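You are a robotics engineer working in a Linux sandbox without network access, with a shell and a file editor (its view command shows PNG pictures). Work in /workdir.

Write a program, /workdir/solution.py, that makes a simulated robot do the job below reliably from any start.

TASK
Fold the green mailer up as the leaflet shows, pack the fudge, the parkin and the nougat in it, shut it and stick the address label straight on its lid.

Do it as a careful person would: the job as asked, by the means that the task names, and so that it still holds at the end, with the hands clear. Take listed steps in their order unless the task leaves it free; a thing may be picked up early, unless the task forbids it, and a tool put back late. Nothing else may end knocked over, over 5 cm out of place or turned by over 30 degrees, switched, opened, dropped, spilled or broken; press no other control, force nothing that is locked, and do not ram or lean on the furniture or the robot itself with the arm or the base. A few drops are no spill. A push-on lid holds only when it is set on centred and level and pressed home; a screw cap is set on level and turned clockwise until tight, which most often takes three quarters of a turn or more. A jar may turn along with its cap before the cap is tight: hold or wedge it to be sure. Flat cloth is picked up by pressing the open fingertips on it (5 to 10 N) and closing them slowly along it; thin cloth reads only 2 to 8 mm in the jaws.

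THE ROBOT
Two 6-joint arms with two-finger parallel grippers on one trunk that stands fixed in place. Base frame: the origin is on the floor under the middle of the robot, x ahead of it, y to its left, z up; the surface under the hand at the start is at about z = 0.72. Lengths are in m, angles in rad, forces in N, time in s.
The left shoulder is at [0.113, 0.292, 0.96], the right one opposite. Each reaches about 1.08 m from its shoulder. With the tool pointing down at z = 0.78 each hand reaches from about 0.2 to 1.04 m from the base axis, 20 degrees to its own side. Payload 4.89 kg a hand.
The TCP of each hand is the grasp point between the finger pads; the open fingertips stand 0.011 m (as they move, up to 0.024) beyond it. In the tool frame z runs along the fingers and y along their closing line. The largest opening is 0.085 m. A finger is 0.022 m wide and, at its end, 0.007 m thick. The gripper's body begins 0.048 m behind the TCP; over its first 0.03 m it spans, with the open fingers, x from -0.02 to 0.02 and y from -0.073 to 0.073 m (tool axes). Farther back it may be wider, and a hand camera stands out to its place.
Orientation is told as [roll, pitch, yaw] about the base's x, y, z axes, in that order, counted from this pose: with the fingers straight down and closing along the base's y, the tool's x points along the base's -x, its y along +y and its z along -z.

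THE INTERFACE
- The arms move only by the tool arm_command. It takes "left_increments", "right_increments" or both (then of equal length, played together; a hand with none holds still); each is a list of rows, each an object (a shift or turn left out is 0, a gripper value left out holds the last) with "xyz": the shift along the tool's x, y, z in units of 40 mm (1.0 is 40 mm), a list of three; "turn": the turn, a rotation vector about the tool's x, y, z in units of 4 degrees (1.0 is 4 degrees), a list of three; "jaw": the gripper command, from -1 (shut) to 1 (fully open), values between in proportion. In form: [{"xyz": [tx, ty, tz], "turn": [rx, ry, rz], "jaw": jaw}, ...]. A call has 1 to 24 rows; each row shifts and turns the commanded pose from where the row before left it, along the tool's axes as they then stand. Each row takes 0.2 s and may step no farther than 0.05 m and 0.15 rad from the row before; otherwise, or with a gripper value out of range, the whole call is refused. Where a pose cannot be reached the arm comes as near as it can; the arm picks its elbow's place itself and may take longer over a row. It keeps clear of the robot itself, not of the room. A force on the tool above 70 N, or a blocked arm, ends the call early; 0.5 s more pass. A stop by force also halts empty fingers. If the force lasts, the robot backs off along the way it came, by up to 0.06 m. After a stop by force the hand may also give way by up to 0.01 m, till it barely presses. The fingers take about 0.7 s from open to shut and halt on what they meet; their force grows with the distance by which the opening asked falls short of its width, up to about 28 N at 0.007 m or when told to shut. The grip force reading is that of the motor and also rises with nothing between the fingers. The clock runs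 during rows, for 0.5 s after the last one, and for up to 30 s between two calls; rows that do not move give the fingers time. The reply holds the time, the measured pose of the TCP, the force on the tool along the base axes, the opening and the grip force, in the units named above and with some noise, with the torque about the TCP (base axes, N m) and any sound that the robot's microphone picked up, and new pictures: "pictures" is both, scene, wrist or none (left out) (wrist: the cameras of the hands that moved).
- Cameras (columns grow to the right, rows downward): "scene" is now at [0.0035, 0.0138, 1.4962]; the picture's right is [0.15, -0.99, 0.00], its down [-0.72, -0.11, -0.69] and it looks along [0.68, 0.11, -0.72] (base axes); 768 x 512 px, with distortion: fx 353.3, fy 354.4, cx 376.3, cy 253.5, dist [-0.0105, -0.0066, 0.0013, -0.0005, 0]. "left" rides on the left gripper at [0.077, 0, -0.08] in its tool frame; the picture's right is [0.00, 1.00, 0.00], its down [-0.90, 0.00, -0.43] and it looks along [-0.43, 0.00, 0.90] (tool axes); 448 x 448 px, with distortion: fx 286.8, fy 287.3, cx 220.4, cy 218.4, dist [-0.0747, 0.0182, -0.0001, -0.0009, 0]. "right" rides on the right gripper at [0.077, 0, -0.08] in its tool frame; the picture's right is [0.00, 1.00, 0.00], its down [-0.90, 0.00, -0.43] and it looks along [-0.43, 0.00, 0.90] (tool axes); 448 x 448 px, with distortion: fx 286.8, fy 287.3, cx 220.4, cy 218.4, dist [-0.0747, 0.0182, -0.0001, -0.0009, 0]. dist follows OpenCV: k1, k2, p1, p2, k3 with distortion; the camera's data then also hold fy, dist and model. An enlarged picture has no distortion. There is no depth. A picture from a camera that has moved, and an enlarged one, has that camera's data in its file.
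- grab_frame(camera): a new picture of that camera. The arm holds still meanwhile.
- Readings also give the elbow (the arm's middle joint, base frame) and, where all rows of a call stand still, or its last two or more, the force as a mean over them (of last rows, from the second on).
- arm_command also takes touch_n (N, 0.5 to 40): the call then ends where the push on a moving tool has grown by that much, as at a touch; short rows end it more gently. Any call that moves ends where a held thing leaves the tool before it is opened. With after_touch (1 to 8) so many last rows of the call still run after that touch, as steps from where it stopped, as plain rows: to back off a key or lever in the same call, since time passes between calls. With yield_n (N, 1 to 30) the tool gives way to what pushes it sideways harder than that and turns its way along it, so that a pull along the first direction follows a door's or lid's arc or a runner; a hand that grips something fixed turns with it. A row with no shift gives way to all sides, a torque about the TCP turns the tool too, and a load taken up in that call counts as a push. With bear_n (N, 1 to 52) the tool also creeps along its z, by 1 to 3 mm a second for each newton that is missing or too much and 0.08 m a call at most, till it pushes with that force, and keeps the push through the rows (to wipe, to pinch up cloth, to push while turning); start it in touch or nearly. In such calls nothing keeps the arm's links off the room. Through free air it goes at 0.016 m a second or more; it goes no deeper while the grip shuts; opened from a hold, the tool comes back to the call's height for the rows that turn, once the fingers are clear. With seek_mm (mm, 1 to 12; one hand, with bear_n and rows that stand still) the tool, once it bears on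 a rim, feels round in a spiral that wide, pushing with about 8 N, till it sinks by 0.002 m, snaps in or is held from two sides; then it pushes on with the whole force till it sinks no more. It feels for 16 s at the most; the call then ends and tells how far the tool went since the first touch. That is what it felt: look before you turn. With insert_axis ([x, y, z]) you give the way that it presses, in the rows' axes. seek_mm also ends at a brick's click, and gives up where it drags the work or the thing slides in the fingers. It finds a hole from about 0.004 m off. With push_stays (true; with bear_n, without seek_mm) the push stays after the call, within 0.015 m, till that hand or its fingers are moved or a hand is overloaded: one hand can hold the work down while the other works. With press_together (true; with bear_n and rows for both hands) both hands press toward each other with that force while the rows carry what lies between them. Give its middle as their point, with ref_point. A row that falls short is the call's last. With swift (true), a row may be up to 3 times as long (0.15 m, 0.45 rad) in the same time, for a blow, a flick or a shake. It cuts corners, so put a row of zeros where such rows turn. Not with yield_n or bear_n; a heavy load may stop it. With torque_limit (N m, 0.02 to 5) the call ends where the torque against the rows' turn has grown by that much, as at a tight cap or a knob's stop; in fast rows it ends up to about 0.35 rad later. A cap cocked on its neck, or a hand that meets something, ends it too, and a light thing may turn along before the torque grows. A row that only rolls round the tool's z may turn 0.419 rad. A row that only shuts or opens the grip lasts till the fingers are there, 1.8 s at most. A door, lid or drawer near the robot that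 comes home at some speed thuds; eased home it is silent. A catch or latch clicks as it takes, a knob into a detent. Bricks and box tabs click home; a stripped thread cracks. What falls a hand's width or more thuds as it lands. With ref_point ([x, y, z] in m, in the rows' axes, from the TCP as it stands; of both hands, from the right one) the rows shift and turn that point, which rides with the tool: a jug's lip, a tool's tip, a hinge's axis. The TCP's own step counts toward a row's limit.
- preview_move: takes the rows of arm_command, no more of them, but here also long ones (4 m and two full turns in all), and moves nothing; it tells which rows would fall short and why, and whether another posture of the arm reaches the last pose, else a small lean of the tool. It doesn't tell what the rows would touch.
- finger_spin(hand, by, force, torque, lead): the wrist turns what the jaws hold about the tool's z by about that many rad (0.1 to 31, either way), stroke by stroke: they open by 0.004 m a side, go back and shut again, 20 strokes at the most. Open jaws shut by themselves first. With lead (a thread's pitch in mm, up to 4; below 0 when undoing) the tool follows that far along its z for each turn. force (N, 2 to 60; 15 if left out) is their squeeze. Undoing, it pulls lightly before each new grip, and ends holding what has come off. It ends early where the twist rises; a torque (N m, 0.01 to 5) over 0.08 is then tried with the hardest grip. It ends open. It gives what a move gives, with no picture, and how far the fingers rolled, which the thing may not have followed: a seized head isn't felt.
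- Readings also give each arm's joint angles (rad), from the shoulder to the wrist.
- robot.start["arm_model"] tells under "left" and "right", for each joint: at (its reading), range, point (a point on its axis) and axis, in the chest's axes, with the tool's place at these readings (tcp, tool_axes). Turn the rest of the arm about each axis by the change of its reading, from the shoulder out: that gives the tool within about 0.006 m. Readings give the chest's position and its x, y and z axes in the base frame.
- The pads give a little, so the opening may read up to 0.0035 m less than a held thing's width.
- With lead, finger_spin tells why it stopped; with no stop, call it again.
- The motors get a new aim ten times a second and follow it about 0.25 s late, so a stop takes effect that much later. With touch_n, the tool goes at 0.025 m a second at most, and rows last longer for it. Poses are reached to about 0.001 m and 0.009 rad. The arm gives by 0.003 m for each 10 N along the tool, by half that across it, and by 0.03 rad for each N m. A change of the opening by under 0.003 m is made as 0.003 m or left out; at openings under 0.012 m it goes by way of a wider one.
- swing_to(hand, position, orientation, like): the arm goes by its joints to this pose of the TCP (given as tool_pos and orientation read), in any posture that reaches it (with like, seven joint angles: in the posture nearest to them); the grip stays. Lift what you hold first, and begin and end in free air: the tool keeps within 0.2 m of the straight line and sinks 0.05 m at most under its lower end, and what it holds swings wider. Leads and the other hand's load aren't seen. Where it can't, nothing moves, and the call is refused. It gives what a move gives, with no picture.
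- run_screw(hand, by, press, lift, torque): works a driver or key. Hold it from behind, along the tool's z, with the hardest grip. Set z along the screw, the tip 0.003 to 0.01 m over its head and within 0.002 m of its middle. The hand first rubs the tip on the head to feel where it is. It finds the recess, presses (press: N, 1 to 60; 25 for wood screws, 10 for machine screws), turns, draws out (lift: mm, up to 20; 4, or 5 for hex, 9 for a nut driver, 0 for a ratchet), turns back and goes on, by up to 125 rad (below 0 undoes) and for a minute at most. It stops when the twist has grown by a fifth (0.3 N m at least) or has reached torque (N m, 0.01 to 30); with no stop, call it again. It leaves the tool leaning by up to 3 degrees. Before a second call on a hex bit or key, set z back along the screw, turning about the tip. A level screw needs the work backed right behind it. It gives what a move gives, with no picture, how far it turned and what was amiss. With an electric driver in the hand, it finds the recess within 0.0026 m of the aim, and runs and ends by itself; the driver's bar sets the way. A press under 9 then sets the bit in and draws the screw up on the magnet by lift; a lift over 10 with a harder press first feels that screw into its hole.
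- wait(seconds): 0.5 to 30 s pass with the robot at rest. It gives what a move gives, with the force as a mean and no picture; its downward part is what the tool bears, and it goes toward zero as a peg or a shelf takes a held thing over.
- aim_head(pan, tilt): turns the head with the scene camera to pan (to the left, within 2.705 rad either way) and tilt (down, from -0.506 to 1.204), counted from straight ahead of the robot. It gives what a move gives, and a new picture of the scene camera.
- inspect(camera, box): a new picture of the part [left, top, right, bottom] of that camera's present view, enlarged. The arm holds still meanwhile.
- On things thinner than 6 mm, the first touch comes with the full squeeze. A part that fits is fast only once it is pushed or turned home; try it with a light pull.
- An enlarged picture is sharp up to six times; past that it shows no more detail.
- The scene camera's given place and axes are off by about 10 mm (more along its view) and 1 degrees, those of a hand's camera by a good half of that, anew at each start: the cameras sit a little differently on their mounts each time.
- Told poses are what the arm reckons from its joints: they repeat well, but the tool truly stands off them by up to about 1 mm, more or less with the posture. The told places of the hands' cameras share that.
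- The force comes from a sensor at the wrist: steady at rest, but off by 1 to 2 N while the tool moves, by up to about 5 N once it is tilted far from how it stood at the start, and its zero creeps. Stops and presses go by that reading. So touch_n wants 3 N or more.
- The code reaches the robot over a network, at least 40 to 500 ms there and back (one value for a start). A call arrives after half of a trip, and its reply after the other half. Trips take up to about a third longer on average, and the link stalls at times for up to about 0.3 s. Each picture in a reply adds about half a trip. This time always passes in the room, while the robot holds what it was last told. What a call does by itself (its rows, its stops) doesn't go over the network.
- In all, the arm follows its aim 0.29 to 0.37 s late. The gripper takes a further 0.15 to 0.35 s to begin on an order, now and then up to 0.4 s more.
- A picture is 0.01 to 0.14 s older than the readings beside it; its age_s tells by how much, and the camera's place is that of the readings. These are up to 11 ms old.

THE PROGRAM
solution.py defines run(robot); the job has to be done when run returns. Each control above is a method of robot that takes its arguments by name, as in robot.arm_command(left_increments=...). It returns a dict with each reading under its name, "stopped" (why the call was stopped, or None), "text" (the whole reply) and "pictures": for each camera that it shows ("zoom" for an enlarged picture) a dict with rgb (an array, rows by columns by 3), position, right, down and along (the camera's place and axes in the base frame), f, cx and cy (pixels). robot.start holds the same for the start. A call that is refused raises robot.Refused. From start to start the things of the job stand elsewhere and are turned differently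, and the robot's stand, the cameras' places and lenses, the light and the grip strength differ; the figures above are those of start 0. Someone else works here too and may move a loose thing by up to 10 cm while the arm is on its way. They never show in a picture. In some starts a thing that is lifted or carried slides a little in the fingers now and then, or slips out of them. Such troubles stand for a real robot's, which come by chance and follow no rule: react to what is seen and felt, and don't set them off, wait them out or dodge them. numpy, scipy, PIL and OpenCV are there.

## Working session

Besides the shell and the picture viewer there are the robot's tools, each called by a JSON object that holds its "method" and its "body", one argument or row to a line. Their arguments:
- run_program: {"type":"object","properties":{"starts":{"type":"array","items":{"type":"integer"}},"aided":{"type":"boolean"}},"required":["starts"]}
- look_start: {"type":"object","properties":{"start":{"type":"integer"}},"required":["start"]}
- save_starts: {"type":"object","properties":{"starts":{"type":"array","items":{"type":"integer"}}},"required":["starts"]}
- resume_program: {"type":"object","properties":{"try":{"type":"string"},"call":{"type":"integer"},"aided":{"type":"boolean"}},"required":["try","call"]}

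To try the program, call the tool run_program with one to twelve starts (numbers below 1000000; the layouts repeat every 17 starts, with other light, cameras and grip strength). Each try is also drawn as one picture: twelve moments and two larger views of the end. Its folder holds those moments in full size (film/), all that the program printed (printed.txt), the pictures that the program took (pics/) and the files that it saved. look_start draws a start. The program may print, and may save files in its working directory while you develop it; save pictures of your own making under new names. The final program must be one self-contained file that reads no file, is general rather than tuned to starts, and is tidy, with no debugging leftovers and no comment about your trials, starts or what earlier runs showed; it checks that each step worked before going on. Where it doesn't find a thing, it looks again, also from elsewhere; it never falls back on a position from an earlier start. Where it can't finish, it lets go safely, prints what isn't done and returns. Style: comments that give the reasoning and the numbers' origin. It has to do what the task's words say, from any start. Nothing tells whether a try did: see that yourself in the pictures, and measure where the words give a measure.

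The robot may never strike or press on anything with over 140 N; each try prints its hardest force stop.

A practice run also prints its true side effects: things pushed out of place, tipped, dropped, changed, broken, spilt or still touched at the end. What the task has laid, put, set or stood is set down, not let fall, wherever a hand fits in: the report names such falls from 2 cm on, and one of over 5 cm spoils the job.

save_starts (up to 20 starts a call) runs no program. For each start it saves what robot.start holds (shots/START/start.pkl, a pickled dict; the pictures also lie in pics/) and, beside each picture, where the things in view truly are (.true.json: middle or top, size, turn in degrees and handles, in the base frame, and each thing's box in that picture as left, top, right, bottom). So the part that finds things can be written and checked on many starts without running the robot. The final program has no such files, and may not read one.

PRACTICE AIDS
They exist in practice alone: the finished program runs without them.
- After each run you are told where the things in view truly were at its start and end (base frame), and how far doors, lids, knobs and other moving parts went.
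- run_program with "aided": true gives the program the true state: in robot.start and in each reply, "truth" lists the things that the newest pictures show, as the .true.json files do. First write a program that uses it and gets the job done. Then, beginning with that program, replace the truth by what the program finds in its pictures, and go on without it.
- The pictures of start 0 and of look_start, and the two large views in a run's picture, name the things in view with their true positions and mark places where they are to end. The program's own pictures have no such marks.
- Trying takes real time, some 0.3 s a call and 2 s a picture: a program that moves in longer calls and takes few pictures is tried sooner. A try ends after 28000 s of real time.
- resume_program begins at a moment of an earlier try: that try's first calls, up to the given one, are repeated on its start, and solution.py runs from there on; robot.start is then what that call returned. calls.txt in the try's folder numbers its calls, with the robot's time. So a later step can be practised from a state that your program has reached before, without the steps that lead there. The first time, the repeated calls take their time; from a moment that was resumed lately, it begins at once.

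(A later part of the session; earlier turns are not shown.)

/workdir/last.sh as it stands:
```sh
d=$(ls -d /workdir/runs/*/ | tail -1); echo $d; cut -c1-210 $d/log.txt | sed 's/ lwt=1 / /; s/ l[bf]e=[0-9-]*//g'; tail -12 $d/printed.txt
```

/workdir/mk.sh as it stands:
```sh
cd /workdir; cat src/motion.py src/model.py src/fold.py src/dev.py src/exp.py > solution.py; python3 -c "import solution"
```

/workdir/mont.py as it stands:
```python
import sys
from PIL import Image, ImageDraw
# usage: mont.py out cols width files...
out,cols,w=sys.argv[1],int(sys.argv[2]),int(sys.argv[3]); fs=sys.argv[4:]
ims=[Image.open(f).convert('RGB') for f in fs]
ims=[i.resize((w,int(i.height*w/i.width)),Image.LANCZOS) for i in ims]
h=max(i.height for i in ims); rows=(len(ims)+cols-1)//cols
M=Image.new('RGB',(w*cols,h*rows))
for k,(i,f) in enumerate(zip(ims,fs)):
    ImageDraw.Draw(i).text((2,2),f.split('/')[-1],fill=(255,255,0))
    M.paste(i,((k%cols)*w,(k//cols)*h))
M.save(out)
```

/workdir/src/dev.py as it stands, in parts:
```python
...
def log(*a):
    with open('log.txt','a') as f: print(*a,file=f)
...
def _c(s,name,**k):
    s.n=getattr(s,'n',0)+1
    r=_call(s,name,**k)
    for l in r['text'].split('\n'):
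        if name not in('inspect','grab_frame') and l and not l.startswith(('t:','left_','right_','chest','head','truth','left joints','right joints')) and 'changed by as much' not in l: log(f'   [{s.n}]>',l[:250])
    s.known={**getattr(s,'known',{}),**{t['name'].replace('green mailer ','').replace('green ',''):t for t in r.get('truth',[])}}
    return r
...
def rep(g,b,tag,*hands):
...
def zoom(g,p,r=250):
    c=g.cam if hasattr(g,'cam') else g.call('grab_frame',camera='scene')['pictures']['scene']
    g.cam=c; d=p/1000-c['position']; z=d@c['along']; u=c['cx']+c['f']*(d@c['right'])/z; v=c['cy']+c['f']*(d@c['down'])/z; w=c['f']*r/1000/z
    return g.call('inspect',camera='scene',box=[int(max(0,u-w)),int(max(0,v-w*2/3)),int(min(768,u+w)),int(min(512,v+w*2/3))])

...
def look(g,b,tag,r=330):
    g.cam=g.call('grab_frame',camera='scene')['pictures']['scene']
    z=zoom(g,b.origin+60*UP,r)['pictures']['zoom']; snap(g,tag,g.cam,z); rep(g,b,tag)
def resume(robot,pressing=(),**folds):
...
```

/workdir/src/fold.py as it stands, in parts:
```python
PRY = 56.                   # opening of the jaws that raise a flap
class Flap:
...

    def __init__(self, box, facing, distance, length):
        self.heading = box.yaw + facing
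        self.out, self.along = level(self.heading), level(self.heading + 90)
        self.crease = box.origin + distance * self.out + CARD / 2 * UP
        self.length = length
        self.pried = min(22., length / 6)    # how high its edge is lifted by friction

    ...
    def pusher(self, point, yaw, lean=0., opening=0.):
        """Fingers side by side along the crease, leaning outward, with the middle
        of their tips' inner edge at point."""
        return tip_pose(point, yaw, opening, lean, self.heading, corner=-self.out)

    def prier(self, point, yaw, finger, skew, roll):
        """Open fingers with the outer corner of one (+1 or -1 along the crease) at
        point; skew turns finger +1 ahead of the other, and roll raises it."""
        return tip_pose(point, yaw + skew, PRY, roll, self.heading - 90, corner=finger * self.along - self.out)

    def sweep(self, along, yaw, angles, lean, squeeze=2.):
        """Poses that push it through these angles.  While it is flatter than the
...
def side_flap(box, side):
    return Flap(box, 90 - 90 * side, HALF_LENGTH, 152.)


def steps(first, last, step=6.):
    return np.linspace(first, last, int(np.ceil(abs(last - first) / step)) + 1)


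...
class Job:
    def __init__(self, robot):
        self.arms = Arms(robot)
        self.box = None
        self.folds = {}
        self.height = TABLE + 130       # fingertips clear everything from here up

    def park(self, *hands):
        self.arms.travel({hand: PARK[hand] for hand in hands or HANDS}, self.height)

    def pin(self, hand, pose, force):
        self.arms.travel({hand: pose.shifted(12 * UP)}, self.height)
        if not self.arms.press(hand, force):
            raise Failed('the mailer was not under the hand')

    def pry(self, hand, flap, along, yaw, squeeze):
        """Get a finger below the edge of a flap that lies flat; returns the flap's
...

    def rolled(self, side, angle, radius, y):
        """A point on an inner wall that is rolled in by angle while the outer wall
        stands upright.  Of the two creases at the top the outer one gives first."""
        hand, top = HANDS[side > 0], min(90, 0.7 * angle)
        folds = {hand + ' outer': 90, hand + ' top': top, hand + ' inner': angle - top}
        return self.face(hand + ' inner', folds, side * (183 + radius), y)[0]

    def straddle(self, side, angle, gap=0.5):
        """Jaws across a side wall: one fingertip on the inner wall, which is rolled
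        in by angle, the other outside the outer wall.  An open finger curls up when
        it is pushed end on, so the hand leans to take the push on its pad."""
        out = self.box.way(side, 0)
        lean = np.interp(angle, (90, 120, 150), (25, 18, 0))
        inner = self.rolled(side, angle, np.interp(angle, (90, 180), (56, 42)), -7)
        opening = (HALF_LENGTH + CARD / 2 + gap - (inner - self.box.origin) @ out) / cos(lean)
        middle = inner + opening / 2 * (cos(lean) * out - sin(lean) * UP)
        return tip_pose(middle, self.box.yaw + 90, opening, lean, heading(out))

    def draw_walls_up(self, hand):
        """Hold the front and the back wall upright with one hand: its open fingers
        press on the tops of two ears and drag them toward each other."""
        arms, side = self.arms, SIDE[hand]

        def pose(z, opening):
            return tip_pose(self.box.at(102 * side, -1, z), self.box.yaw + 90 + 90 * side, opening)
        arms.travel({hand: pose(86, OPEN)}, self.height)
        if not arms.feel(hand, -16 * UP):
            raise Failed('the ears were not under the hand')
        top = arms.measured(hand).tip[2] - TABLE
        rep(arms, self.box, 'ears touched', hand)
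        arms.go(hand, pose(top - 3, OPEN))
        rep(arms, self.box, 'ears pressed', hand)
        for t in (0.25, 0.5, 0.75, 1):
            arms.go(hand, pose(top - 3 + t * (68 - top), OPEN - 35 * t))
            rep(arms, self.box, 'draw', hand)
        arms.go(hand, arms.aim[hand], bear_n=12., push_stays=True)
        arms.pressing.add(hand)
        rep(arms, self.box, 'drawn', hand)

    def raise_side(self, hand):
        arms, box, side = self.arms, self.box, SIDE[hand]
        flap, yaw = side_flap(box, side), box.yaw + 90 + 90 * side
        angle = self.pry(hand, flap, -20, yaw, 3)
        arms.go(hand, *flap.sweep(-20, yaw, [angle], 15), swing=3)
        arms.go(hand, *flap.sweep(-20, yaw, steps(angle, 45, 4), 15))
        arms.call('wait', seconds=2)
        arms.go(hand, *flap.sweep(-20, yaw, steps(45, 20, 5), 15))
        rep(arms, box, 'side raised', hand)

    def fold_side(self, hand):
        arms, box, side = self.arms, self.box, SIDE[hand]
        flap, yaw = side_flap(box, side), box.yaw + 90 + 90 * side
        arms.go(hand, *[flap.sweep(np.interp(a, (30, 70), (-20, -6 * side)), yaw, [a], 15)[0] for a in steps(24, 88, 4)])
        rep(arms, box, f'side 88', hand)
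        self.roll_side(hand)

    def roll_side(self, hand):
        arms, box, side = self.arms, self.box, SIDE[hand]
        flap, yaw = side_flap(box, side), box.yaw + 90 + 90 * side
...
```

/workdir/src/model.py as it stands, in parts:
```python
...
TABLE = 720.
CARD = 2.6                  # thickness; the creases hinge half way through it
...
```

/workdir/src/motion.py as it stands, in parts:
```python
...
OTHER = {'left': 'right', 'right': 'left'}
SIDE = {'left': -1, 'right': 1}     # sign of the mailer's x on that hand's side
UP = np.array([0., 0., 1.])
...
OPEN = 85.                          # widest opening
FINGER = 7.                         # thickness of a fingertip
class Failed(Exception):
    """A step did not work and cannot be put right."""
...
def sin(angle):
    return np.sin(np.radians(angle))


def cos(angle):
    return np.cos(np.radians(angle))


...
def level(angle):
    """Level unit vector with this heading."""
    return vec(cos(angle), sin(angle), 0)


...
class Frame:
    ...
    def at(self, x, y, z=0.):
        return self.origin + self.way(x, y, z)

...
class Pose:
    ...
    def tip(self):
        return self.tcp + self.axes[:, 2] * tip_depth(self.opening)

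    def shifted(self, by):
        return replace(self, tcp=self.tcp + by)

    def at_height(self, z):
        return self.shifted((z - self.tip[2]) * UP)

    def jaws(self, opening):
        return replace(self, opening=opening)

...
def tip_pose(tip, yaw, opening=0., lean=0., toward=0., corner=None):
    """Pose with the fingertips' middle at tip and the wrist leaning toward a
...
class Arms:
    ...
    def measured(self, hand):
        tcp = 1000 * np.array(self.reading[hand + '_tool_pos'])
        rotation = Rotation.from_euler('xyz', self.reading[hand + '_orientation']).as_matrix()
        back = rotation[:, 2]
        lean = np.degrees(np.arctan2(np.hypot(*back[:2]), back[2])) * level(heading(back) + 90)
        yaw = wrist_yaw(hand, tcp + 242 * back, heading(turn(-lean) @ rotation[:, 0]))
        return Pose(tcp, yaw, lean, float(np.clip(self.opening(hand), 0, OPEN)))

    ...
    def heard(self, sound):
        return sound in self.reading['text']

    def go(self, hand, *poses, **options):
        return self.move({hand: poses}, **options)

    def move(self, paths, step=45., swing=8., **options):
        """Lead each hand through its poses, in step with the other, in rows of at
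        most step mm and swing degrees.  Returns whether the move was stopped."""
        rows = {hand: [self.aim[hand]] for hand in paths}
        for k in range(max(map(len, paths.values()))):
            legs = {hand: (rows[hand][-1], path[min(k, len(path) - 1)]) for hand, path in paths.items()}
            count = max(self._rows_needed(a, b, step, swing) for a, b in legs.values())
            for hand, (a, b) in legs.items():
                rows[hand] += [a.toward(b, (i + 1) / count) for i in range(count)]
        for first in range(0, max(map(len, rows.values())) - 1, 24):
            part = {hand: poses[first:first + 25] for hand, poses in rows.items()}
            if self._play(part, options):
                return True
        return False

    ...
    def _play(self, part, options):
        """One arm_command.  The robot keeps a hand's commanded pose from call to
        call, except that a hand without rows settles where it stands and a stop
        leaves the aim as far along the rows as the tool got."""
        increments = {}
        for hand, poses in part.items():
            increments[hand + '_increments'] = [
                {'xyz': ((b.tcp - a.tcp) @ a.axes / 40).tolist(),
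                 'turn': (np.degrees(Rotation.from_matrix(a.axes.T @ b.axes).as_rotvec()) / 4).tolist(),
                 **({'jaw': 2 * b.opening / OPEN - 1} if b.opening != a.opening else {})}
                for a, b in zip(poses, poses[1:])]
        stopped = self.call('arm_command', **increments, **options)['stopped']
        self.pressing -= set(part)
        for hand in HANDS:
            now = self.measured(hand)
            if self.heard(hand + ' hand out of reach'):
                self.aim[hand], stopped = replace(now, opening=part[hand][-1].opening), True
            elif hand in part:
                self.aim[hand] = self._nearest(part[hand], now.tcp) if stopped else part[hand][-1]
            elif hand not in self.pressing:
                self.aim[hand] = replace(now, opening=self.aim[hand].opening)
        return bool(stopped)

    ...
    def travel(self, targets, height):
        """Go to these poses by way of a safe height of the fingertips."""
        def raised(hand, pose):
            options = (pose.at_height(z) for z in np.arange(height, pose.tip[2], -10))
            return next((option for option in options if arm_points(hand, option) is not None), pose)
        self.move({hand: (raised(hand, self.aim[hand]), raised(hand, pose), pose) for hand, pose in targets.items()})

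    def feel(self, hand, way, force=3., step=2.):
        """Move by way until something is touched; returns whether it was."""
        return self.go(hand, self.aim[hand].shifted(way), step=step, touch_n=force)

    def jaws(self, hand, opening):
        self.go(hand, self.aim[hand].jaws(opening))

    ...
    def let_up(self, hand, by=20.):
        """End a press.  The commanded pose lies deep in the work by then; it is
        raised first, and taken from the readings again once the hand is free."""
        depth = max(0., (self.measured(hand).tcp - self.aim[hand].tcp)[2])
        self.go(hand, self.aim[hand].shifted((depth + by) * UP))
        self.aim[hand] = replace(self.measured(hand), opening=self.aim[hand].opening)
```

```bash
cd /workdir; sh last.sh; ls runs/029_start0/pics/*.png
```

```text
/workdir/runs/029_start0/
[3 379s] down f=22.7 |r tip=[99.7 -3.4 11.6] e=[-0.3 -0.1 3.6] F=[ 6.8 -2. 11.2] o=9.1 bw=88 fw=91 rfe=90 riw=110 row=90 rwt=70 box=[0. 0. 1.],-90.0,0
[4 380s] down f=23.2 |r tip=[99.6 -3.4 11.6] e=[-0.4 -0.1 5.6] F=[ 8.1 -2.7 17. ] o=9.1 bw=88 fw=91 rfe=90 riw=110 row=90 rwt=70 box=[0. 0. 1.],-90.0,0
[5 381s] down f=22.8 |r tip=[99.6 -3.3 11.6] e=[-0.4 -0.1 7.6] F=[ 8.5 -4.2 21.6] o=9.1 bw=88 fw=91 rfe=90 riw=110 row=90 rwt=70 box=[0. 0. 1.],-90.0,0
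[6 382s] down f=23.4 |r tip=[99.6 -3.2 11.1] e=[-0.4 0. 9.1] F=[ 8.6 -4.5 25.3] o=9.1 bw=88 fw=91 rfe=90 riw=108 row=90 rwt=72 box=[0. 0. 1.],-90.0,0
[8 385s] open |r tip=[97.8 -3.9 9.8] e=[-2. -0.5 -0.3] F=[-0. -0.2 0.1] o=16.3 bw=88 fw=91 rbe=90 rfe=90 riw=105 row=90 rwt=74 box=[0. 0. 2.],-90.0,0
[9 386s] open |r tip=[97.8 -4. 10.8] e=[-2. -0.6 -0.1] F=[ 0.4 -0.3 0.1] o=30.5 bw=88 fw=91 rbe=90 rfe=90 riw=105 row=90 rwt=75 box=[0. 0. 2.],-90.0,0
[10 388s] up |r tip=[ 98.1 -4. 129.5] e=[-1.7 -0.7 -0.5] F=[ 0.2 -0.2 0.1] o=30.5 l=-1 rbe=90 rfe=90 riw=104 row=90 rwt=75 box=[0. 0. 1.],-90.0,0
[14 394s] side box=[0. 0. 1.],-90.0,0
runs/029_start0/pics/199_scene.png
runs/029_start0/pics/200_zoom.png
runs/029_start0/pics/205_left.png
runs/029_start0/pics/211_scene.png
runs/029_start0/pics/212_zoom.png
```

```bash
cd /workdir; p=runs/029_start0/pics; python3 mont.py tmp/a.png 2 700 $p/212_zoom.png $p/205_left.png; tail -4 runs/029_start0/calls.txt
```

```text
162 389.2 s arm_command
163 393.9 s arm_command
164 394.3 s grab_frame
165 394.8 s inspect
```

View /workdir/tmp/a.png

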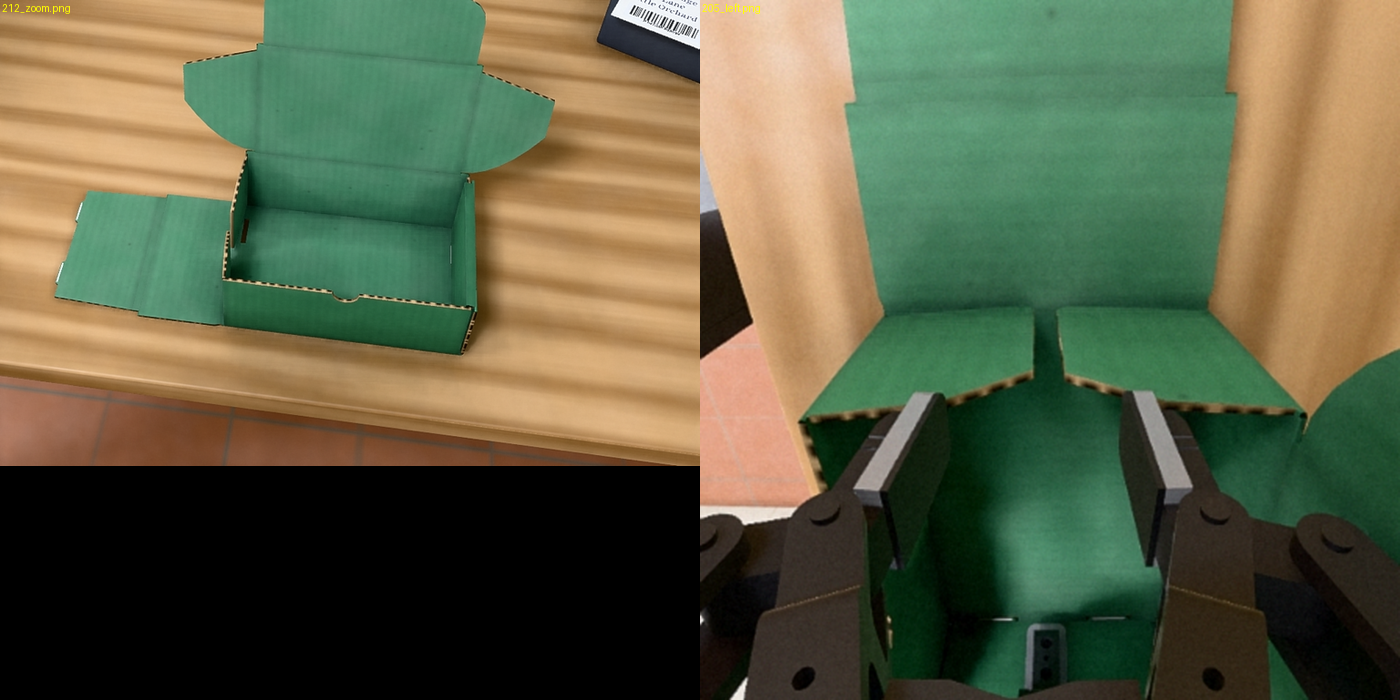

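```bash
cd /workdir; python3 - <<'E'
s=open('src/fold.py').read()
s=s.replace("np.interp(angle, (90, 180), (56, 42)), -7)","63, -6)")
i=s.index('    def draw_walls_up')
s=s[:i]+'''    def draw_walls_up(self, hand):
        """Hold the front and the back wall upright with one hand: its open fingers
        press on the tops of two ears and drag them toward each other.  That takes
        the front wall 2 degrees too far, into the inner wall's way, so the hand
        then goes back with it a little."""
        arms, side = self.arms, SIDE[hand]

        def pose(z, opening, y=-1):
            return tip_pose(self.box.at(102 * side, y, z), self.box.yaw + 90 + 90 * side, opening)
        arms.travel({hand: pose(86, OPEN)}, self.height)
        if not arms.feel(hand, -16 * UP):
            raise Failed('the ears were not under the hand')
        top = arms.measured(hand).tip[2] - TABLE
        rep(arms, self.box, 'ears touched', hand)
        arms.go(hand, *[pose(top - 3 + t * (69 - top), OPEN - 35 * t) for t in np.linspace(0, 1, 9)])
        rep(arms, self.box, 'draw', hand)
        arms.go(hand, pose(66.5, 50, -5.5), step=1)
        arms.go(hand, arms.aim[hand], bear_n=11., push_stays=True)
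        arms.pressing.add(hand)
        rep(arms, self.box, 'drawn', hand)

    def pin_base(self, hand):
        side = SIDE[hand]
        self.pin(hand, tip_pose(self.box.at(45 * side, -2, CARD), self.box.yaw + 90 + 90 * side, 0, 8, self.box.yaw + 90 - 90 * side), 25)

    def fold_side(self, hand, first):
        arms, box, side = self.arms, self.box, SIDE[hand]
        flap, yaw = side_flap(box, side), box.yaw + 90 + 90 * side
        angle = self.pry(hand, flap, -20, yaw, 3)
        box.origin = box.origin + (flap.crease - side_flap(box, side).crease)
        log('side at', box.origin)
        arms.go(hand, *flap.sweep(-20, yaw, [angle], 15), swing=3)
        arms.go(hand, *flap.sweep(-20, yaw, steps(angle, 45, 4), 15))
        if first:
            arms.go(hand, *flap.sweep(-20, yaw, steps(45, 15, 5), 15))
            rep(arms, box, 'side raised', hand)
            arms.let_up(OTHER[hand])
            self.draw_walls_up(OTHER[hand])
        arms.go(hand, *[flap.sweep(np.interp(a, (45, 80), (-20, -6 * side)), yaw, [a], 15)[0] for a in steps(20 if first else 48, 88, 4)])
        rep(arms, box, f'side 88', hand)
        arms.go(hand, *[flap.pusher(self.rolled(side, a, 60, -6), yaw, 15 - a / 4, PRY) for a in steps(0, 60, 8)])
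        arms.go(hand, *[tip_pose(self.rolled(side, 60 + spin / 7.5, 62, -6)
                                 + (11 * cos(spin) + (PRY / 2 + spin / 6.4 + FINGER) * sin(spin)) * flap.out,
                                 yaw - side * spin, PRY + spin / 3.2) for spin in steps(0, 90, 7.5)[1:]])
        rep(arms, box, 'spun', hand)
        arms.go(hand, self.straddle(side, 80, 6), self.straddle(side, 90, 5), step=5, swing=4)
        rep(arms, box, 'straddle', hand)
        for angle in (100, 115, 130, 145, 160, 170):
            arms.insist(hand, self.straddle(side, angle, np.interp(angle, (100, 145), (3, 0.5))), step=4, swing=3)
            rep(arms, box, f'roll {angle} {arms.aim[hand].opening:.0f} f={arms.reading[hand + "_finger_force"]}', hand)
        arms.insist(hand, self.straddle(side, 180).jaws(0), step=2)
        rep(arms, box, f'squeeze f={arms.reading[hand + "_finger_force"]}', hand)
        arms.jaws(hand, 22)
        rep(arms, box, 'open', hand)
        arms.go(hand, arms.aim[hand].at_height(TABLE + 95), tip_pose(box.at(97 * side, -6, 88), box.yaw + 90))
        rep(arms, box, 'up', hand)
        arms.feel(hand, -20 * UP)
        rep(arms, box, 'touch', hand)
        for k in range(3):
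            arms.go(hand, arms.aim[hand].shifted(-3 * UP))
            rep(arms, box, 'press', hand)
        arms.let_up(hand)
        rep(arms, box, 'up', hand)
'''
open('src/fold.py','w').write(s)
s=open('src/motion.py').read()
s=s.replace('''                self.aim[hand], stopped = replace(now, opening=part[hand][-1].opening), True
''','''                self.aim[hand], stopped = replace(now, opening=part[hand][-1].opening), True
            elif hand in part and self.heard('the held thing left'):
                self.aim[hand] = now
''')
s=s.replace('''    def move(self, paths''','''    def insist(self, hand, pose, **options):
        """Go on to the pose although card slides between the fingers, which the
        robot takes for a lost grip."""
        for _ in range(5):
            if not self.go(hand, pose, **options) or not self.heard('the held thing left'):
                return

    def move(self, paths''')
open('src/motion.py','w').write(s)
E
sed -i "s/ and 'changed by as much' not in l:/ and ('changed by as much' not in l or not hasattr(s,'said') and not setattr(s,'said',1)):/" src/dev.py
cat > src/exp.py <<'E'
def run(robot):
    j,g,b=resume(robot,{'left':12})
    zoom(g,b.at(120,0,30),130)
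    j.fold_side('right',True)
    g.let_up('left'); j.park('left'); j.pin_base('right')
    zoom(g,b.at(-120,0,30),130)
    j.fold_side('left',False)
    g.let_up('right'); j.park(); look(g,b,'sides',300)
E
sh mk.sh
```

```text
(no output)
```

{"method": "resume_program", "body": {
  "try": "025_start0",
  "call": 110,
  "aided": true
}}

```text
start 0: the program crashed; ended at 382 s after 40 calls; force stops 0; side effects: tuck box right side is still touched; tuck box right inner is still touched; tuck box left inner is still touched; picture: runs/030_start0/film.png
truly, at the start (base frame, m): green mailer middle [0.65, 0.095, 0.721], turned -128.0 degrees; fudge middle [0.744, 0.534, 0.728], turned 142.0 degrees; green mailer inside top [0.653, 0.093, 0.723], turned -128.0 degrees; parkin middle [0.876, 0.477, 0.728], turned 165.0 degrees; nougat middle [0.885, 0.56, 0.728], turned 175.0 degrees; address label middle [0.806, -0.307, 0.795], turned -115.0 degrees; green mailer right outer wall middle [0.564, -0.016, 0.721], turned to 0.0 degrees (shut 90.0, open 0.0); green mailer right wall top middle [0.54, -0.047, 0.721], turned to 0.0 degrees (shut 90.0, open 0.0); green mailer right inner wall middle [0.516, -0.078, 0.721], turned to 0.0 degrees (shut 90.0, open 0.0); green mailer right back ear middle [0.65, -0.067, 0.721], turned to 0.0 degrees (shut 90.0, open 0.0); green mailer right front ear middle [0.493, 0.054, 0.721], turned to -0.0 degrees (shut 90.0, open 0.0); green mailer back wall middle [0.73, 0.034, 0.721], turned to -0.0 degrees (shut 90.0, open 0.0); green mailer front wall middle [0.571, 0.157, 0.721], turned to 0.0 degrees (shut 90.0, open 0.0); green mailer right lid wing middle [0.735, -0.122, 0.721], turned to 0.0 degrees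 (shut 90.0, open 0.0); green mailer left front ear middle [0.65, 0.258, 0.721], turned to -0.0 degrees (shut 90.0, open 0.0); green mailer lid middle [0.808, -0.027, 0.721], turned to -0.0 degrees (shut 90.0, open 0.0)
truly, at the end (base frame, m): green mailer middle [0.378, -0.027, 0.722], turned -1.0 degrees; fudge middle [0.744, 0.534, 0.728], turned 142.0 degrees; green mailer inside top [0.378, -0.023, 0.724], turned -1.0 degrees; parkin middle [0.876, 0.477, 0.728], turned 165.0 degrees; nougat middle [0.885, 0.56, 0.728], turned 175.0 degrees; address label middle [0.806, -0.307, 0.795], turned -115.0 degrees; green mailer right outer wall middle [0.481, -0.029, 0.758], turned to 90.2 degrees (shut 90.0, open 0.0); green mailer right inner wall middle [0.475, -0.029, 0.761], turned to 107.8 degrees (shut 90.0, open 0.0); green mailer right front ear middle [0.477, -0.065, 0.758], turned to 89.8 degrees (shut 90.0, open 0.0); green mailer right wall top middle [0.478, -0.029, 0.796], turned to 72.4 degrees (shut 90.0, open 0.0); green mailer right back ear middle [0.479, 0.007, 0.757], turned to 89.8 degrees (shut 90.0, open 0.0); green mailer front wall middle [0.377, -0.092, 0.758], turned to 88.0 degrees (shut 90.0, open 0.0); green mailer back wall middle [0.379, 0.038, 0.759], turned to 88.5 degrees (shut 90.0, open 0.0); green mailer right lid wing middle [0.499, 0.039, 0.857], turned to 0.0 degrees (shut 90.0, open 0.0); green mailer lid middle [0.38, 0.041, 0.858], turned to -0.5 degrees (shut 90.0, open 0.0); green mailer left front ear middle [0.273, -0.062, 0.759], turned to 80.6 degrees (shut 90.0, open 0.0)
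truly, parts that move: green mailer right outer wall turns from 90 (shut) to 0 (open) degrees: 0 at the start, 0 to 90.3 on the way, 90.2 at the end; green mailer right wall top turns from 90 (shut) to 0 (open) degrees: 0 at the start, 0 to 73.4 on the way, 72.4 at the end; green mailer right inner wall turns from 90 (shut) to 0 (open) degrees: 0 at the start, 0 to 118.5 on the way, 107.8 at the end; green mailer right back ear turns from 90 (shut) to 0 (open) degrees: 0 at the start, 0 to 90 on the way, 89.8 at the end; green mailer right front ear turns from 90 (shut) to 0 (open) degrees: -0 at the start, -0 to 90 on the way, 89.8 at the end; green mailer back wall turns from 90 (shut) to 0 (open) degrees: -0 at the start, -0 to 90.6 on the way, 88.5 at the end; green mailer front wall turns from 90 (shut) to 0 (open) degrees: 0 at the start, 0 to 92.1 on the way, 88 at the end; green mailer right lid wing turns from 90 (shut) to 0 (open) degrees: 0 at the start, 0 to 0 on the way, 0 at the end
Traceback (most recent call last):
  File "solution.py", line 691, in run
    g.let_up('left'); j.park('left'); j.pin_base('right')
                                      ~~~~~~~~~~^^^^^^^^^
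  File "solution.py", line 601, in pin_base
    self.pin(hand, tip_pose(self.box.at(45 * side, -2, CARD), self.box.yaw + 90 + 90 * side, 0, 8, self.box.yaw + 90 - 90 * side), 25)
    ~~~~~~~~^^^^^^^^^^^^^^^^^^^^^^^^^^^^^^^^^^^^^^^^^^^^^^^^^^^^^^^^^^^^^^^^^^^^^^^^^^^^^^^^^^^^^^^^^^^^^^^^^^^^^^^^^^^^^^^^^^^^^^^^^^
  File "solution.py", line 453, in pin
    raise Failed('the mailer was not under the hand')
<run_path>.Failed: the mailer was not under the hand
```

```bash
cd /workdir; sh last.sh | sed 's/ r[bf]e=[0-9-]*//g; s/ l=-\?1//'
```

```text
/workdir/runs/030_start0/
   [4]> stopped in row 6 (right hand): the force on the tool changed by as much as was asked; the commanded pose now lies on the row's line, as far along as the tool got
[5 302s] floor 0.2 |r tip=[278.4 -18.8 0.3] e=[-0.4 -0.1 0. ] F=[ 0. -0.4 0.3] o=55.9 bw=74 fw=78 box=[0. 0. 1.],-91.0,0
[6 306s] edge |r tip=[268. -19. 0.7] e=[-0. -0.3 0.4] F=[1.7 0.5 0.1] o=55.9 bw=74 fw=78 box=[0. 0. 1.],-91.0,0
[7 307s] preload |r tip=[267.5 -19. 0.4] e=[ 2.4 -0.3 0.1] F=[ 8.6 -0.1 1.2] o=55.9 bw=74 fw=78 box=[0. 0. 1.],-91.0,0
[8 310s] lifted |r tip=[265.4 -17.3 12.3] e=[ 1.9 -0.2 0.1] F=[ 6.2 -0.9 0.7] o=55.9 bw=74 fw=78 riw=6 row=2 rwt=6 box=[0. 0. 1.],-91.0,0
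[9 312s] handed |r tip=[265. -19.7 11.4] e=[1.5 0. 0. ] F=[ 9. -0.1 1.7] o=55.7 bw=74 fw=78 riw=8 rwt=8 box=[0. 0. 1.],-91.0,0
side at [479.03188759   1.82683877 720.        ]
[12 320s] side raised |r tip=[259.7 -19.6 19. ] e=[ 1.5 0.4 -0. ] F=[4.5 0.7 1.5] o=55.9 bw=74 fw=78 riw=2 row=13 rwt=2 box=[ 2. -0. 1.],-91.0,0
[15 326s] ears touched |l tip=[-102. -1.3 76.5] e=[-0.1 -0.3 -0. ] F=[-0.1 -0.2 1.6] o=85.2 bw=74 fw=78 riw=1 row=14 rwt=1 box=[-1. 1. 2.],-91.0,0
[16 331s] draw |l tip=[-101.8 -1.4 69.5] e=[ 0. -0.2 3.5] F=[ 1. -2.6 9.2] o=49.9 bw=86 fw=92 riw=1 row=13 rwt=1 box=[-1. 1. 2.],-91.0,0
[18 334s] drawn |l tip=[-101.4 -4.8 68.5] e=[0.5 0.8 1.9] F=[-0.4 -0.8 8.2] o=50.4 bw=87 fw=92 riw=1 row=13 rwt=1 box=[-1. 1. 1.],-91.0,0
[19 339s] side 88 |r tip=[119.9 -6.4 138.1] e=[-0.2 -0.4 0.3] F=[ 1.3 -0.2 0.6] o=55.9 bw=88 fw=92 riw=7 row=81 rwt=8 box=[-1. 4. 2.],-90.0,1
[21 345s] spun |r tip=[88.7 -6.9 98.8] e=[ 0.2 -0.9 0.5] F=[ 0.7 -0.8 1.9] o=82.1 bw=88 fw=92 riw=11 row=90 rwt=58 box=[-1. 4. 1.],-90.0,0
[22 348s] straddle |r tip=[72.1 -6.6 61.3] e=[ 0.4 -0.6 0.4] F=[-0.3 0.2 2.4] o=82.3 bw=88 fw=92 riw=20 row=90 rwt=69 box=[-1. 4. 1.],-90.0,0
[23 350s] roll 100 79 f=7.9 |r tip=[72.3 -6.4 57.8] e=[ 0.9 -0.5 4.7] F=[ 1.5 -2.8 14.3] o=82.3 bw=88 fw=92 riw=27 row=90 rwt=66 box=[-1. 4. 1.],-90.0,0
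[24 351s] roll 115 72 f=0.7 |r tip=[73. -6.7 38.9] e=[ 0.1 -0.8 0.4] F=[ 0.3 -0.6 2.5] o=72.5 bw=87 fw=91 riw=42 row=90 rwt=73 box=[-1. 4. 1.],-90.0,0
[25 353s] roll 130 60 f=0.2 |r tip=[77. -6.5 28.9] e=[ 0.3 -0.5 -0. ] F=[-0.2 -0.2 1.6] o=60.7 bw=87 fw=91 riw=58 row=89 rwt=73 box=[-1. 4. 1.],-90.0,0
[26 354s] roll 145 46 f=0.8 |r tip=[82.5 -6. 23.5] e=[0.4 0. 1.1] F=[-0.8 0.1 1.4] o=46.1 bw=86 fw=91 riw=73 row=89 rwt=73 box=[-2. 4. 1.],-90.0,0
[27 356s] roll 160 31 f=1.2 |r tip=[89.6 -6.2 15.7] e=[ 0.3 -0.3 0.1] F=[-1.2 -0.9 1.2] o=31.2 bw=86 fw=91 riw=88 row=89 rwt=73 box=[-2. 4. 1.],-90.0,0
[28 357s] roll 170 21 f=0.9 |r tip=[94.7 -6.6 12.6] e=[ 0.1 -0.7 0.1] F=[-1.9 -0. 1.5] o=19.9 bw=86 fw=91 riw=99 row=89 rwt=73 box=[-2. 4. 1.],-90.0,0
[29 359s] squeeze f=27.6 |r tip=[98.9 -6.2 12.1] e=[-1.1 -0.3 0.7] F=[-4.9 -0.7 2.6] o=9.1 bw=86 fw=91 riw=111 row=90 rwt=69 box=[-1. 5. 1.],-91.0,0
[30 361s] open |r tip=[98.7 -6.3 12.8] e=[-1.3 -0.4 1. ] F=[-0.9 -0.1 0.5] o=22.3 bw=86 fw=91 riw=105 row=90 rwt=68 box=[-1. 5. 2.],-91.0,0
   [31]> stopped in row 3 (left hand): the held thing left the tool; the commanded pose is now the measured one
[31 363s] up |r tip=[100.3 -6.5 87.7] e=[0. 0. 0.] F=[-0. 0.7 0. ] o=12.5 bw=86 fw=91 low=11 riw=107 row=90 rwt=66 box=[13. 7. 21.],-92.0,11
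[32 364s] touch |r tip=[100.7 -6.5 85.7] e=[ 0.1 0. -0. ] F=[2.1 0.8 0.4] o=12.0 bw=87 fw=91 low=10 riw=107 row=90 rwt=68 box=[13. 8. 19.],-92.0,10
[33 366s] press |r tip=[100.9 -6.7 83.1] e=[ 0.6 -0.2 0.4] F=[4.6 1.5 0.7] o=12.0 bw=88 fw=91 low=9 riw=108 row=90 rwt=67 box=[12. 8. 18.],-92.0,9
[34 367s] press |r tip=[100.9 -6.4 80.3] e=[0.6 0.1 0.6] F=[4.5 1.8 0.6] o=12.0 bw=90 fw=91 low=8 riw=108 row=90 rwt=68 box=[11. 9. 17.],-92.0,8
[35 368s] press |r tip=[101. -6.4 77.1] e=[0.7 0.1 0.4] F=[4.7 2.4 0.5] o=11.5 bw=91 fw=91 low=8 riw=108 row=90 rwt=69 box=[10. 9. 15.],-93.0,8
[36 370s] up |r tip=[99.1 -6.5 96.9] e=[0. 0. 0.] F=[-3.9 2.1 -5.2] o=13.7 bw=91 fw=90 low=13 riw=111 row=90 rwt=59 box=[16. 9. 25.],-93.0,13
   [37]> stopped in row 1 (left hand): the held thing left the tool; the commanded pose is now the measured one
  File "<frozen runpy>", line 88, in _run_code
  File "solution.py", line 691, in run
    g.let_up('left'); j.park('left'); j.pin_base('right')
                                      ~~~~~~~~~~^^^^^^^^^
  File "solution.py", line 601, in pin_base
    self.pin(hand, tip_pose(self.box.at(45 * side, -2, CARD), self.box.yaw + 90 + 90 * side, 0, 8, self.box.yaw + 90 - 90 * side), 25)
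    ~~~~~~~~^^^^^^^^^^^^^^^^^^^^^^^^^^^^^^^^^^^^^^^^^^^^^^^^^^^^^^^^^^^^^^^^^^^^^^^^^^^^^^^^^^^^^^^^^^^^^^^^^^^^^^^^^^^^^^^^^^^^^^^^^^
  File "solution.py", line 453, in pin
    raise Failed('the mailer was not under the hand')
<run_path>.Failed: the mailer was not under the hand
```

```bash
cd /workdir; python3 - <<'E'
s=open('src/fold.py').read()
s=s.replace('''    def __init__(self, box, facing, distance, length):
        self.heading = box.yaw + facing
        self.out, self.along = level(self.heading), level(self.heading + 90)
''','''    def __init__(self, box, facing, distance, length, mirror=1):
        self.heading, self.mirror = box.yaw + facing, mirror
        self.out, self.along = level(self.heading), level(self.heading + 90 * mirror)
''')
s=s.replace("tip_pose(point, yaw + skew, PRY, roll, self.heading - 90, corner","tip_pose(point, yaw + skew * self.mirror, PRY, roll, self.heading - 90 * self.mirror,\n                        corner")
s=s.replace("HALF_LENGTH, 152.)","HALF_LENGTH, 152., side)")
s=s.replace("63, -6)","63)").replace("def rolled(self, side, angle, radius, y):","def rolled(self, side, angle, radius):").replace("side * (183 + radius), y)[0]","side * (183 + radius), -20)[0]")
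i=s.index('    def draw_walls_up')
s=s[:i]+'''    def draw_walls_up(self, hand):
        """Hold the front and the back wall upright with one hand: its open fingers
        press on the tops of two ears and drag them toward each other."""
        arms, side = self.arms, SIDE[hand]

        def pose(z, opening):
            return tip_pose(self.box.at(102 * side, -1, z), self.box.yaw + 90 + 90 * side, opening)
        arms.travel({hand: pose(86, OPEN)}, self.height)
        if not arms.feel(hand, -16 * UP):
            raise Failed('the ears were not under the hand')
        top = arms.measured(hand).tip[2] - TABLE
        rep(arms, self.box, 'ears touched', hand)
        arms.go(hand, *[pose(top - 3 + t * (68 - top), OPEN - 33 * t) for t in np.linspace(0, 1, 9)])
        arms.go(hand, arms.aim[hand], bear_n=14., push_stays=True)
        arms.pressing.add(hand)
        rep(arms, self.box, 'drawn', hand)

    def pin_base(self, hand):
        side = SIDE[hand]
        self.pin(hand, tip_pose(self.box.at(45 * side, -2, CARD), self.box.yaw + 90 + 90 * side, 0, 8, self.box.yaw + 90 - 90 * side), 25)

    def fold_side(self, hand, first):
        arms, box, side, other = self.arms, self.box, SIDE[hand], OTHER[hand]
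        flap, yaw = side_flap(box, side), box.yaw + 90 + 90 * side
        angle = self.pry(hand, flap, -20, yaw, 3)
        box.origin = box.origin + (flap.crease - side_flap(box, side).crease)
        log('side at', box.origin)
        arms.go(hand, *flap.sweep(-20, yaw, [angle], 15), swing=3)
        arms.go(hand, *flap.sweep(-20, yaw, steps(angle, 55, 4), 15))
        if first:
            arms.go(hand, *flap.sweep(-20, yaw, steps(55, 27, 5), 15))
            rep(arms, box, 'side raised', hand)
            arms.let_up(other)
            self.draw_walls_up(other)
        arms.go(hand, *flap.sweep(-20, yaw, steps(30 if first else 58, 88, 4), 15))
        rep(arms, box, f'side 88', hand)
        arms.go(hand, *[flap.pusher(self.rolled(side, a, 60), yaw, 15 - a / 4, PRY) for a in steps(0, 60, 8)])
        arms.go(hand, *[tip_pose(self.rolled(side, 60 + spin / 7.5, 62)
                                 + (11 * cos(spin) + (PRY / 2 + spin / 6.4 + FINGER) * sin(spin)) * flap.out,
                                 yaw - side * spin, PRY + spin / 3.2) for spin in steps(0, 90, 7.5)[1:]])
        arms.go(hand, self.straddle(side, 84, 5), step=5, swing=4)
        rep(arms, box, 'straddle', hand)
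        if first:
            arms.go(other, arms.aim[other].at_height(TABLE + 71.5))
            rep(arms, box, 'eased', other)
        roll = [self.straddle(side, a, np.interp(a, (100, 145), (3, 0.5))) for a in (100, 115, 130, 145, 160, 170)]
        for pose in roll:
            arms.insist(hand, pose, step=4, swing=3)
            rep(arms, box, f'roll {arms.aim[hand].opening:.0f} f={arms.reading[hand + "_finger_force"]}', hand)
        home = self.straddle(side, 180).jaws(0).shifted(2 * UP - 0.7 * flap.out)
        arms.insist(hand, home, step=2)
        rep(arms, box, f'squeeze f={arms.reading[hand + "_finger_force"]}', hand)
        for d in (10, 13, 16):
            arms.insist(hand, home.shifted(-d * UP), step=2)
            rep(arms, box, f'down f={arms.reading[hand + "_finger_force"]}', hand)
        arms.insist(hand, home.shifted(-6 * UP))
        arms.insist(hand, roll[-1])
        rep(arms, box, 'open', hand)
        for pose in roll[-2::-2]:
            arms.insist(hand, pose, step=10)
        rep(arms, box, 'up', hand)
        arms.let_up(other)
'''
open('src/fold.py','w').write(s)
E
cat > src/exp.py <<'E'
def run(robot):
    j,g,b=resume(robot,{'left':12})
    zoom(g,b.at(120,0,30),130)
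    j.fold_side('right',True)
    j.park(); look(g,b,'side',300); j.pin_base('right')
    zoom(g,b.at(-120,0,30),130)
    j.fold_side('left',False)
    j.park(); look(g,b,'sides',300)
E
sh mk.sh
```

```text
(no output)
```

{"method": "resume_program", "body": {
  "try": "025_start0",
  "call": 110,
  "aided": true
}}

```text
start 0: the program ran to its end; ended at 460 s after 78 calls; force stops 0; side effects: none; picture: runs/031_start0/film.png
truly, at the start (base frame, m): green mailer middle [0.65, 0.095, 0.721], turned -128.0 degrees; fudge middle [0.744, 0.534, 0.728], turned 142.0 degrees; green mailer inside top [0.653, 0.093, 0.723], turned -128.0 degrees; parkin middle [0.876, 0.477, 0.728], turned 165.0 degrees; nougat middle [0.885, 0.56, 0.728], turned 175.0 degrees; address label middle [0.806, -0.307, 0.795], turned -115.0 degrees; green mailer right outer wall middle [0.564, -0.016, 0.721], turned to 0.0 degrees (shut 90.0, open 0.0); green mailer right wall top middle [0.54, -0.047, 0.721], turned to 0.0 degrees (shut 90.0, open 0.0); green mailer right inner wall middle [0.516, -0.078, 0.721], turned to 0.0 degrees (shut 90.0, open 0.0); green mailer right back ear middle [0.65, -0.067, 0.721], turned to 0.0 degrees (shut 90.0, open 0.0); green mailer right front ear middle [0.493, 0.054, 0.721], turned to -0.0 degrees (shut 90.0, open 0.0); green mailer back wall middle [0.73, 0.034, 0.721], turned to -0.0 degrees (shut 90.0, open 0.0); green mailer front wall middle [0.571, 0.157, 0.721], turned to 0.0 degrees (shut 90.0, open 0.0); green mailer right lid wing middle [0.735, -0.122, 0.721], turned to 0.0 degrees (shut 90.0, open 0.0); green mailer left front ear middle [0.65, 0.258, 0.721], turned to -0.0 degrees (shut 90.0, open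 0.0); green mailer lid middle [0.808, -0.027, 0.721], turned to -0.0 degrees (shut 90.0, open 0.0)
truly, at the end (base frame, m): green mailer middle [0.479, 0.005, 0.721], turned -91.0 degrees; fudge middle [0.744, 0.534, 0.728], turned 142.0 degrees; green mailer inside top [0.483, 0.005, 0.723], turned -91.0 degrees; parkin middle [0.876, 0.477, 0.728], turned 165.0 degrees; nougat middle [0.885, 0.56, 0.728], turned 175.0 degrees; address label middle [0.806, -0.307, 0.795], turned -115.0 degrees
truly, parts that move: green mailer right outer wall turns from 90 (shut) to 0 (open) degrees: 0 at the start, 0 to 90.3 on the way, 89.7 at the end; green mailer right wall top turns from 90 (shut) to 0 (open) degrees: 0 at the start, 0 to 98.1 on the way, 83.4 at the end; green mailer right inner wall turns from 90 (shut) to 0 (open) degrees: 0 at the start, 0 to 108.4 on the way, 96 at the end; green mailer right back ear turns from 90 (shut) to 0 (open) degrees: 0 at the start, 0 to 89.9 on the way, 89.6 at the end; green mailer right front ear turns from 90 (shut) to 0 (open) degrees: -0 at the start, -0 to 89.9 on the way, 89.6 at the end; green mailer back wall turns from 90 (shut) to 0 (open) degrees: -0 at the start, -0 to 88.8 on the way, 87.8 at the end; green mailer front wall turns from 90 (shut) to 0 (open) degrees: 0 at the start, 0 to 92.1 on the way, 88.2 at the end; green mailer right lid wing turns from 90 (shut) to 0 (open) degrees: 0 at the start, 0 to 0 on the way, 0 at the end
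```

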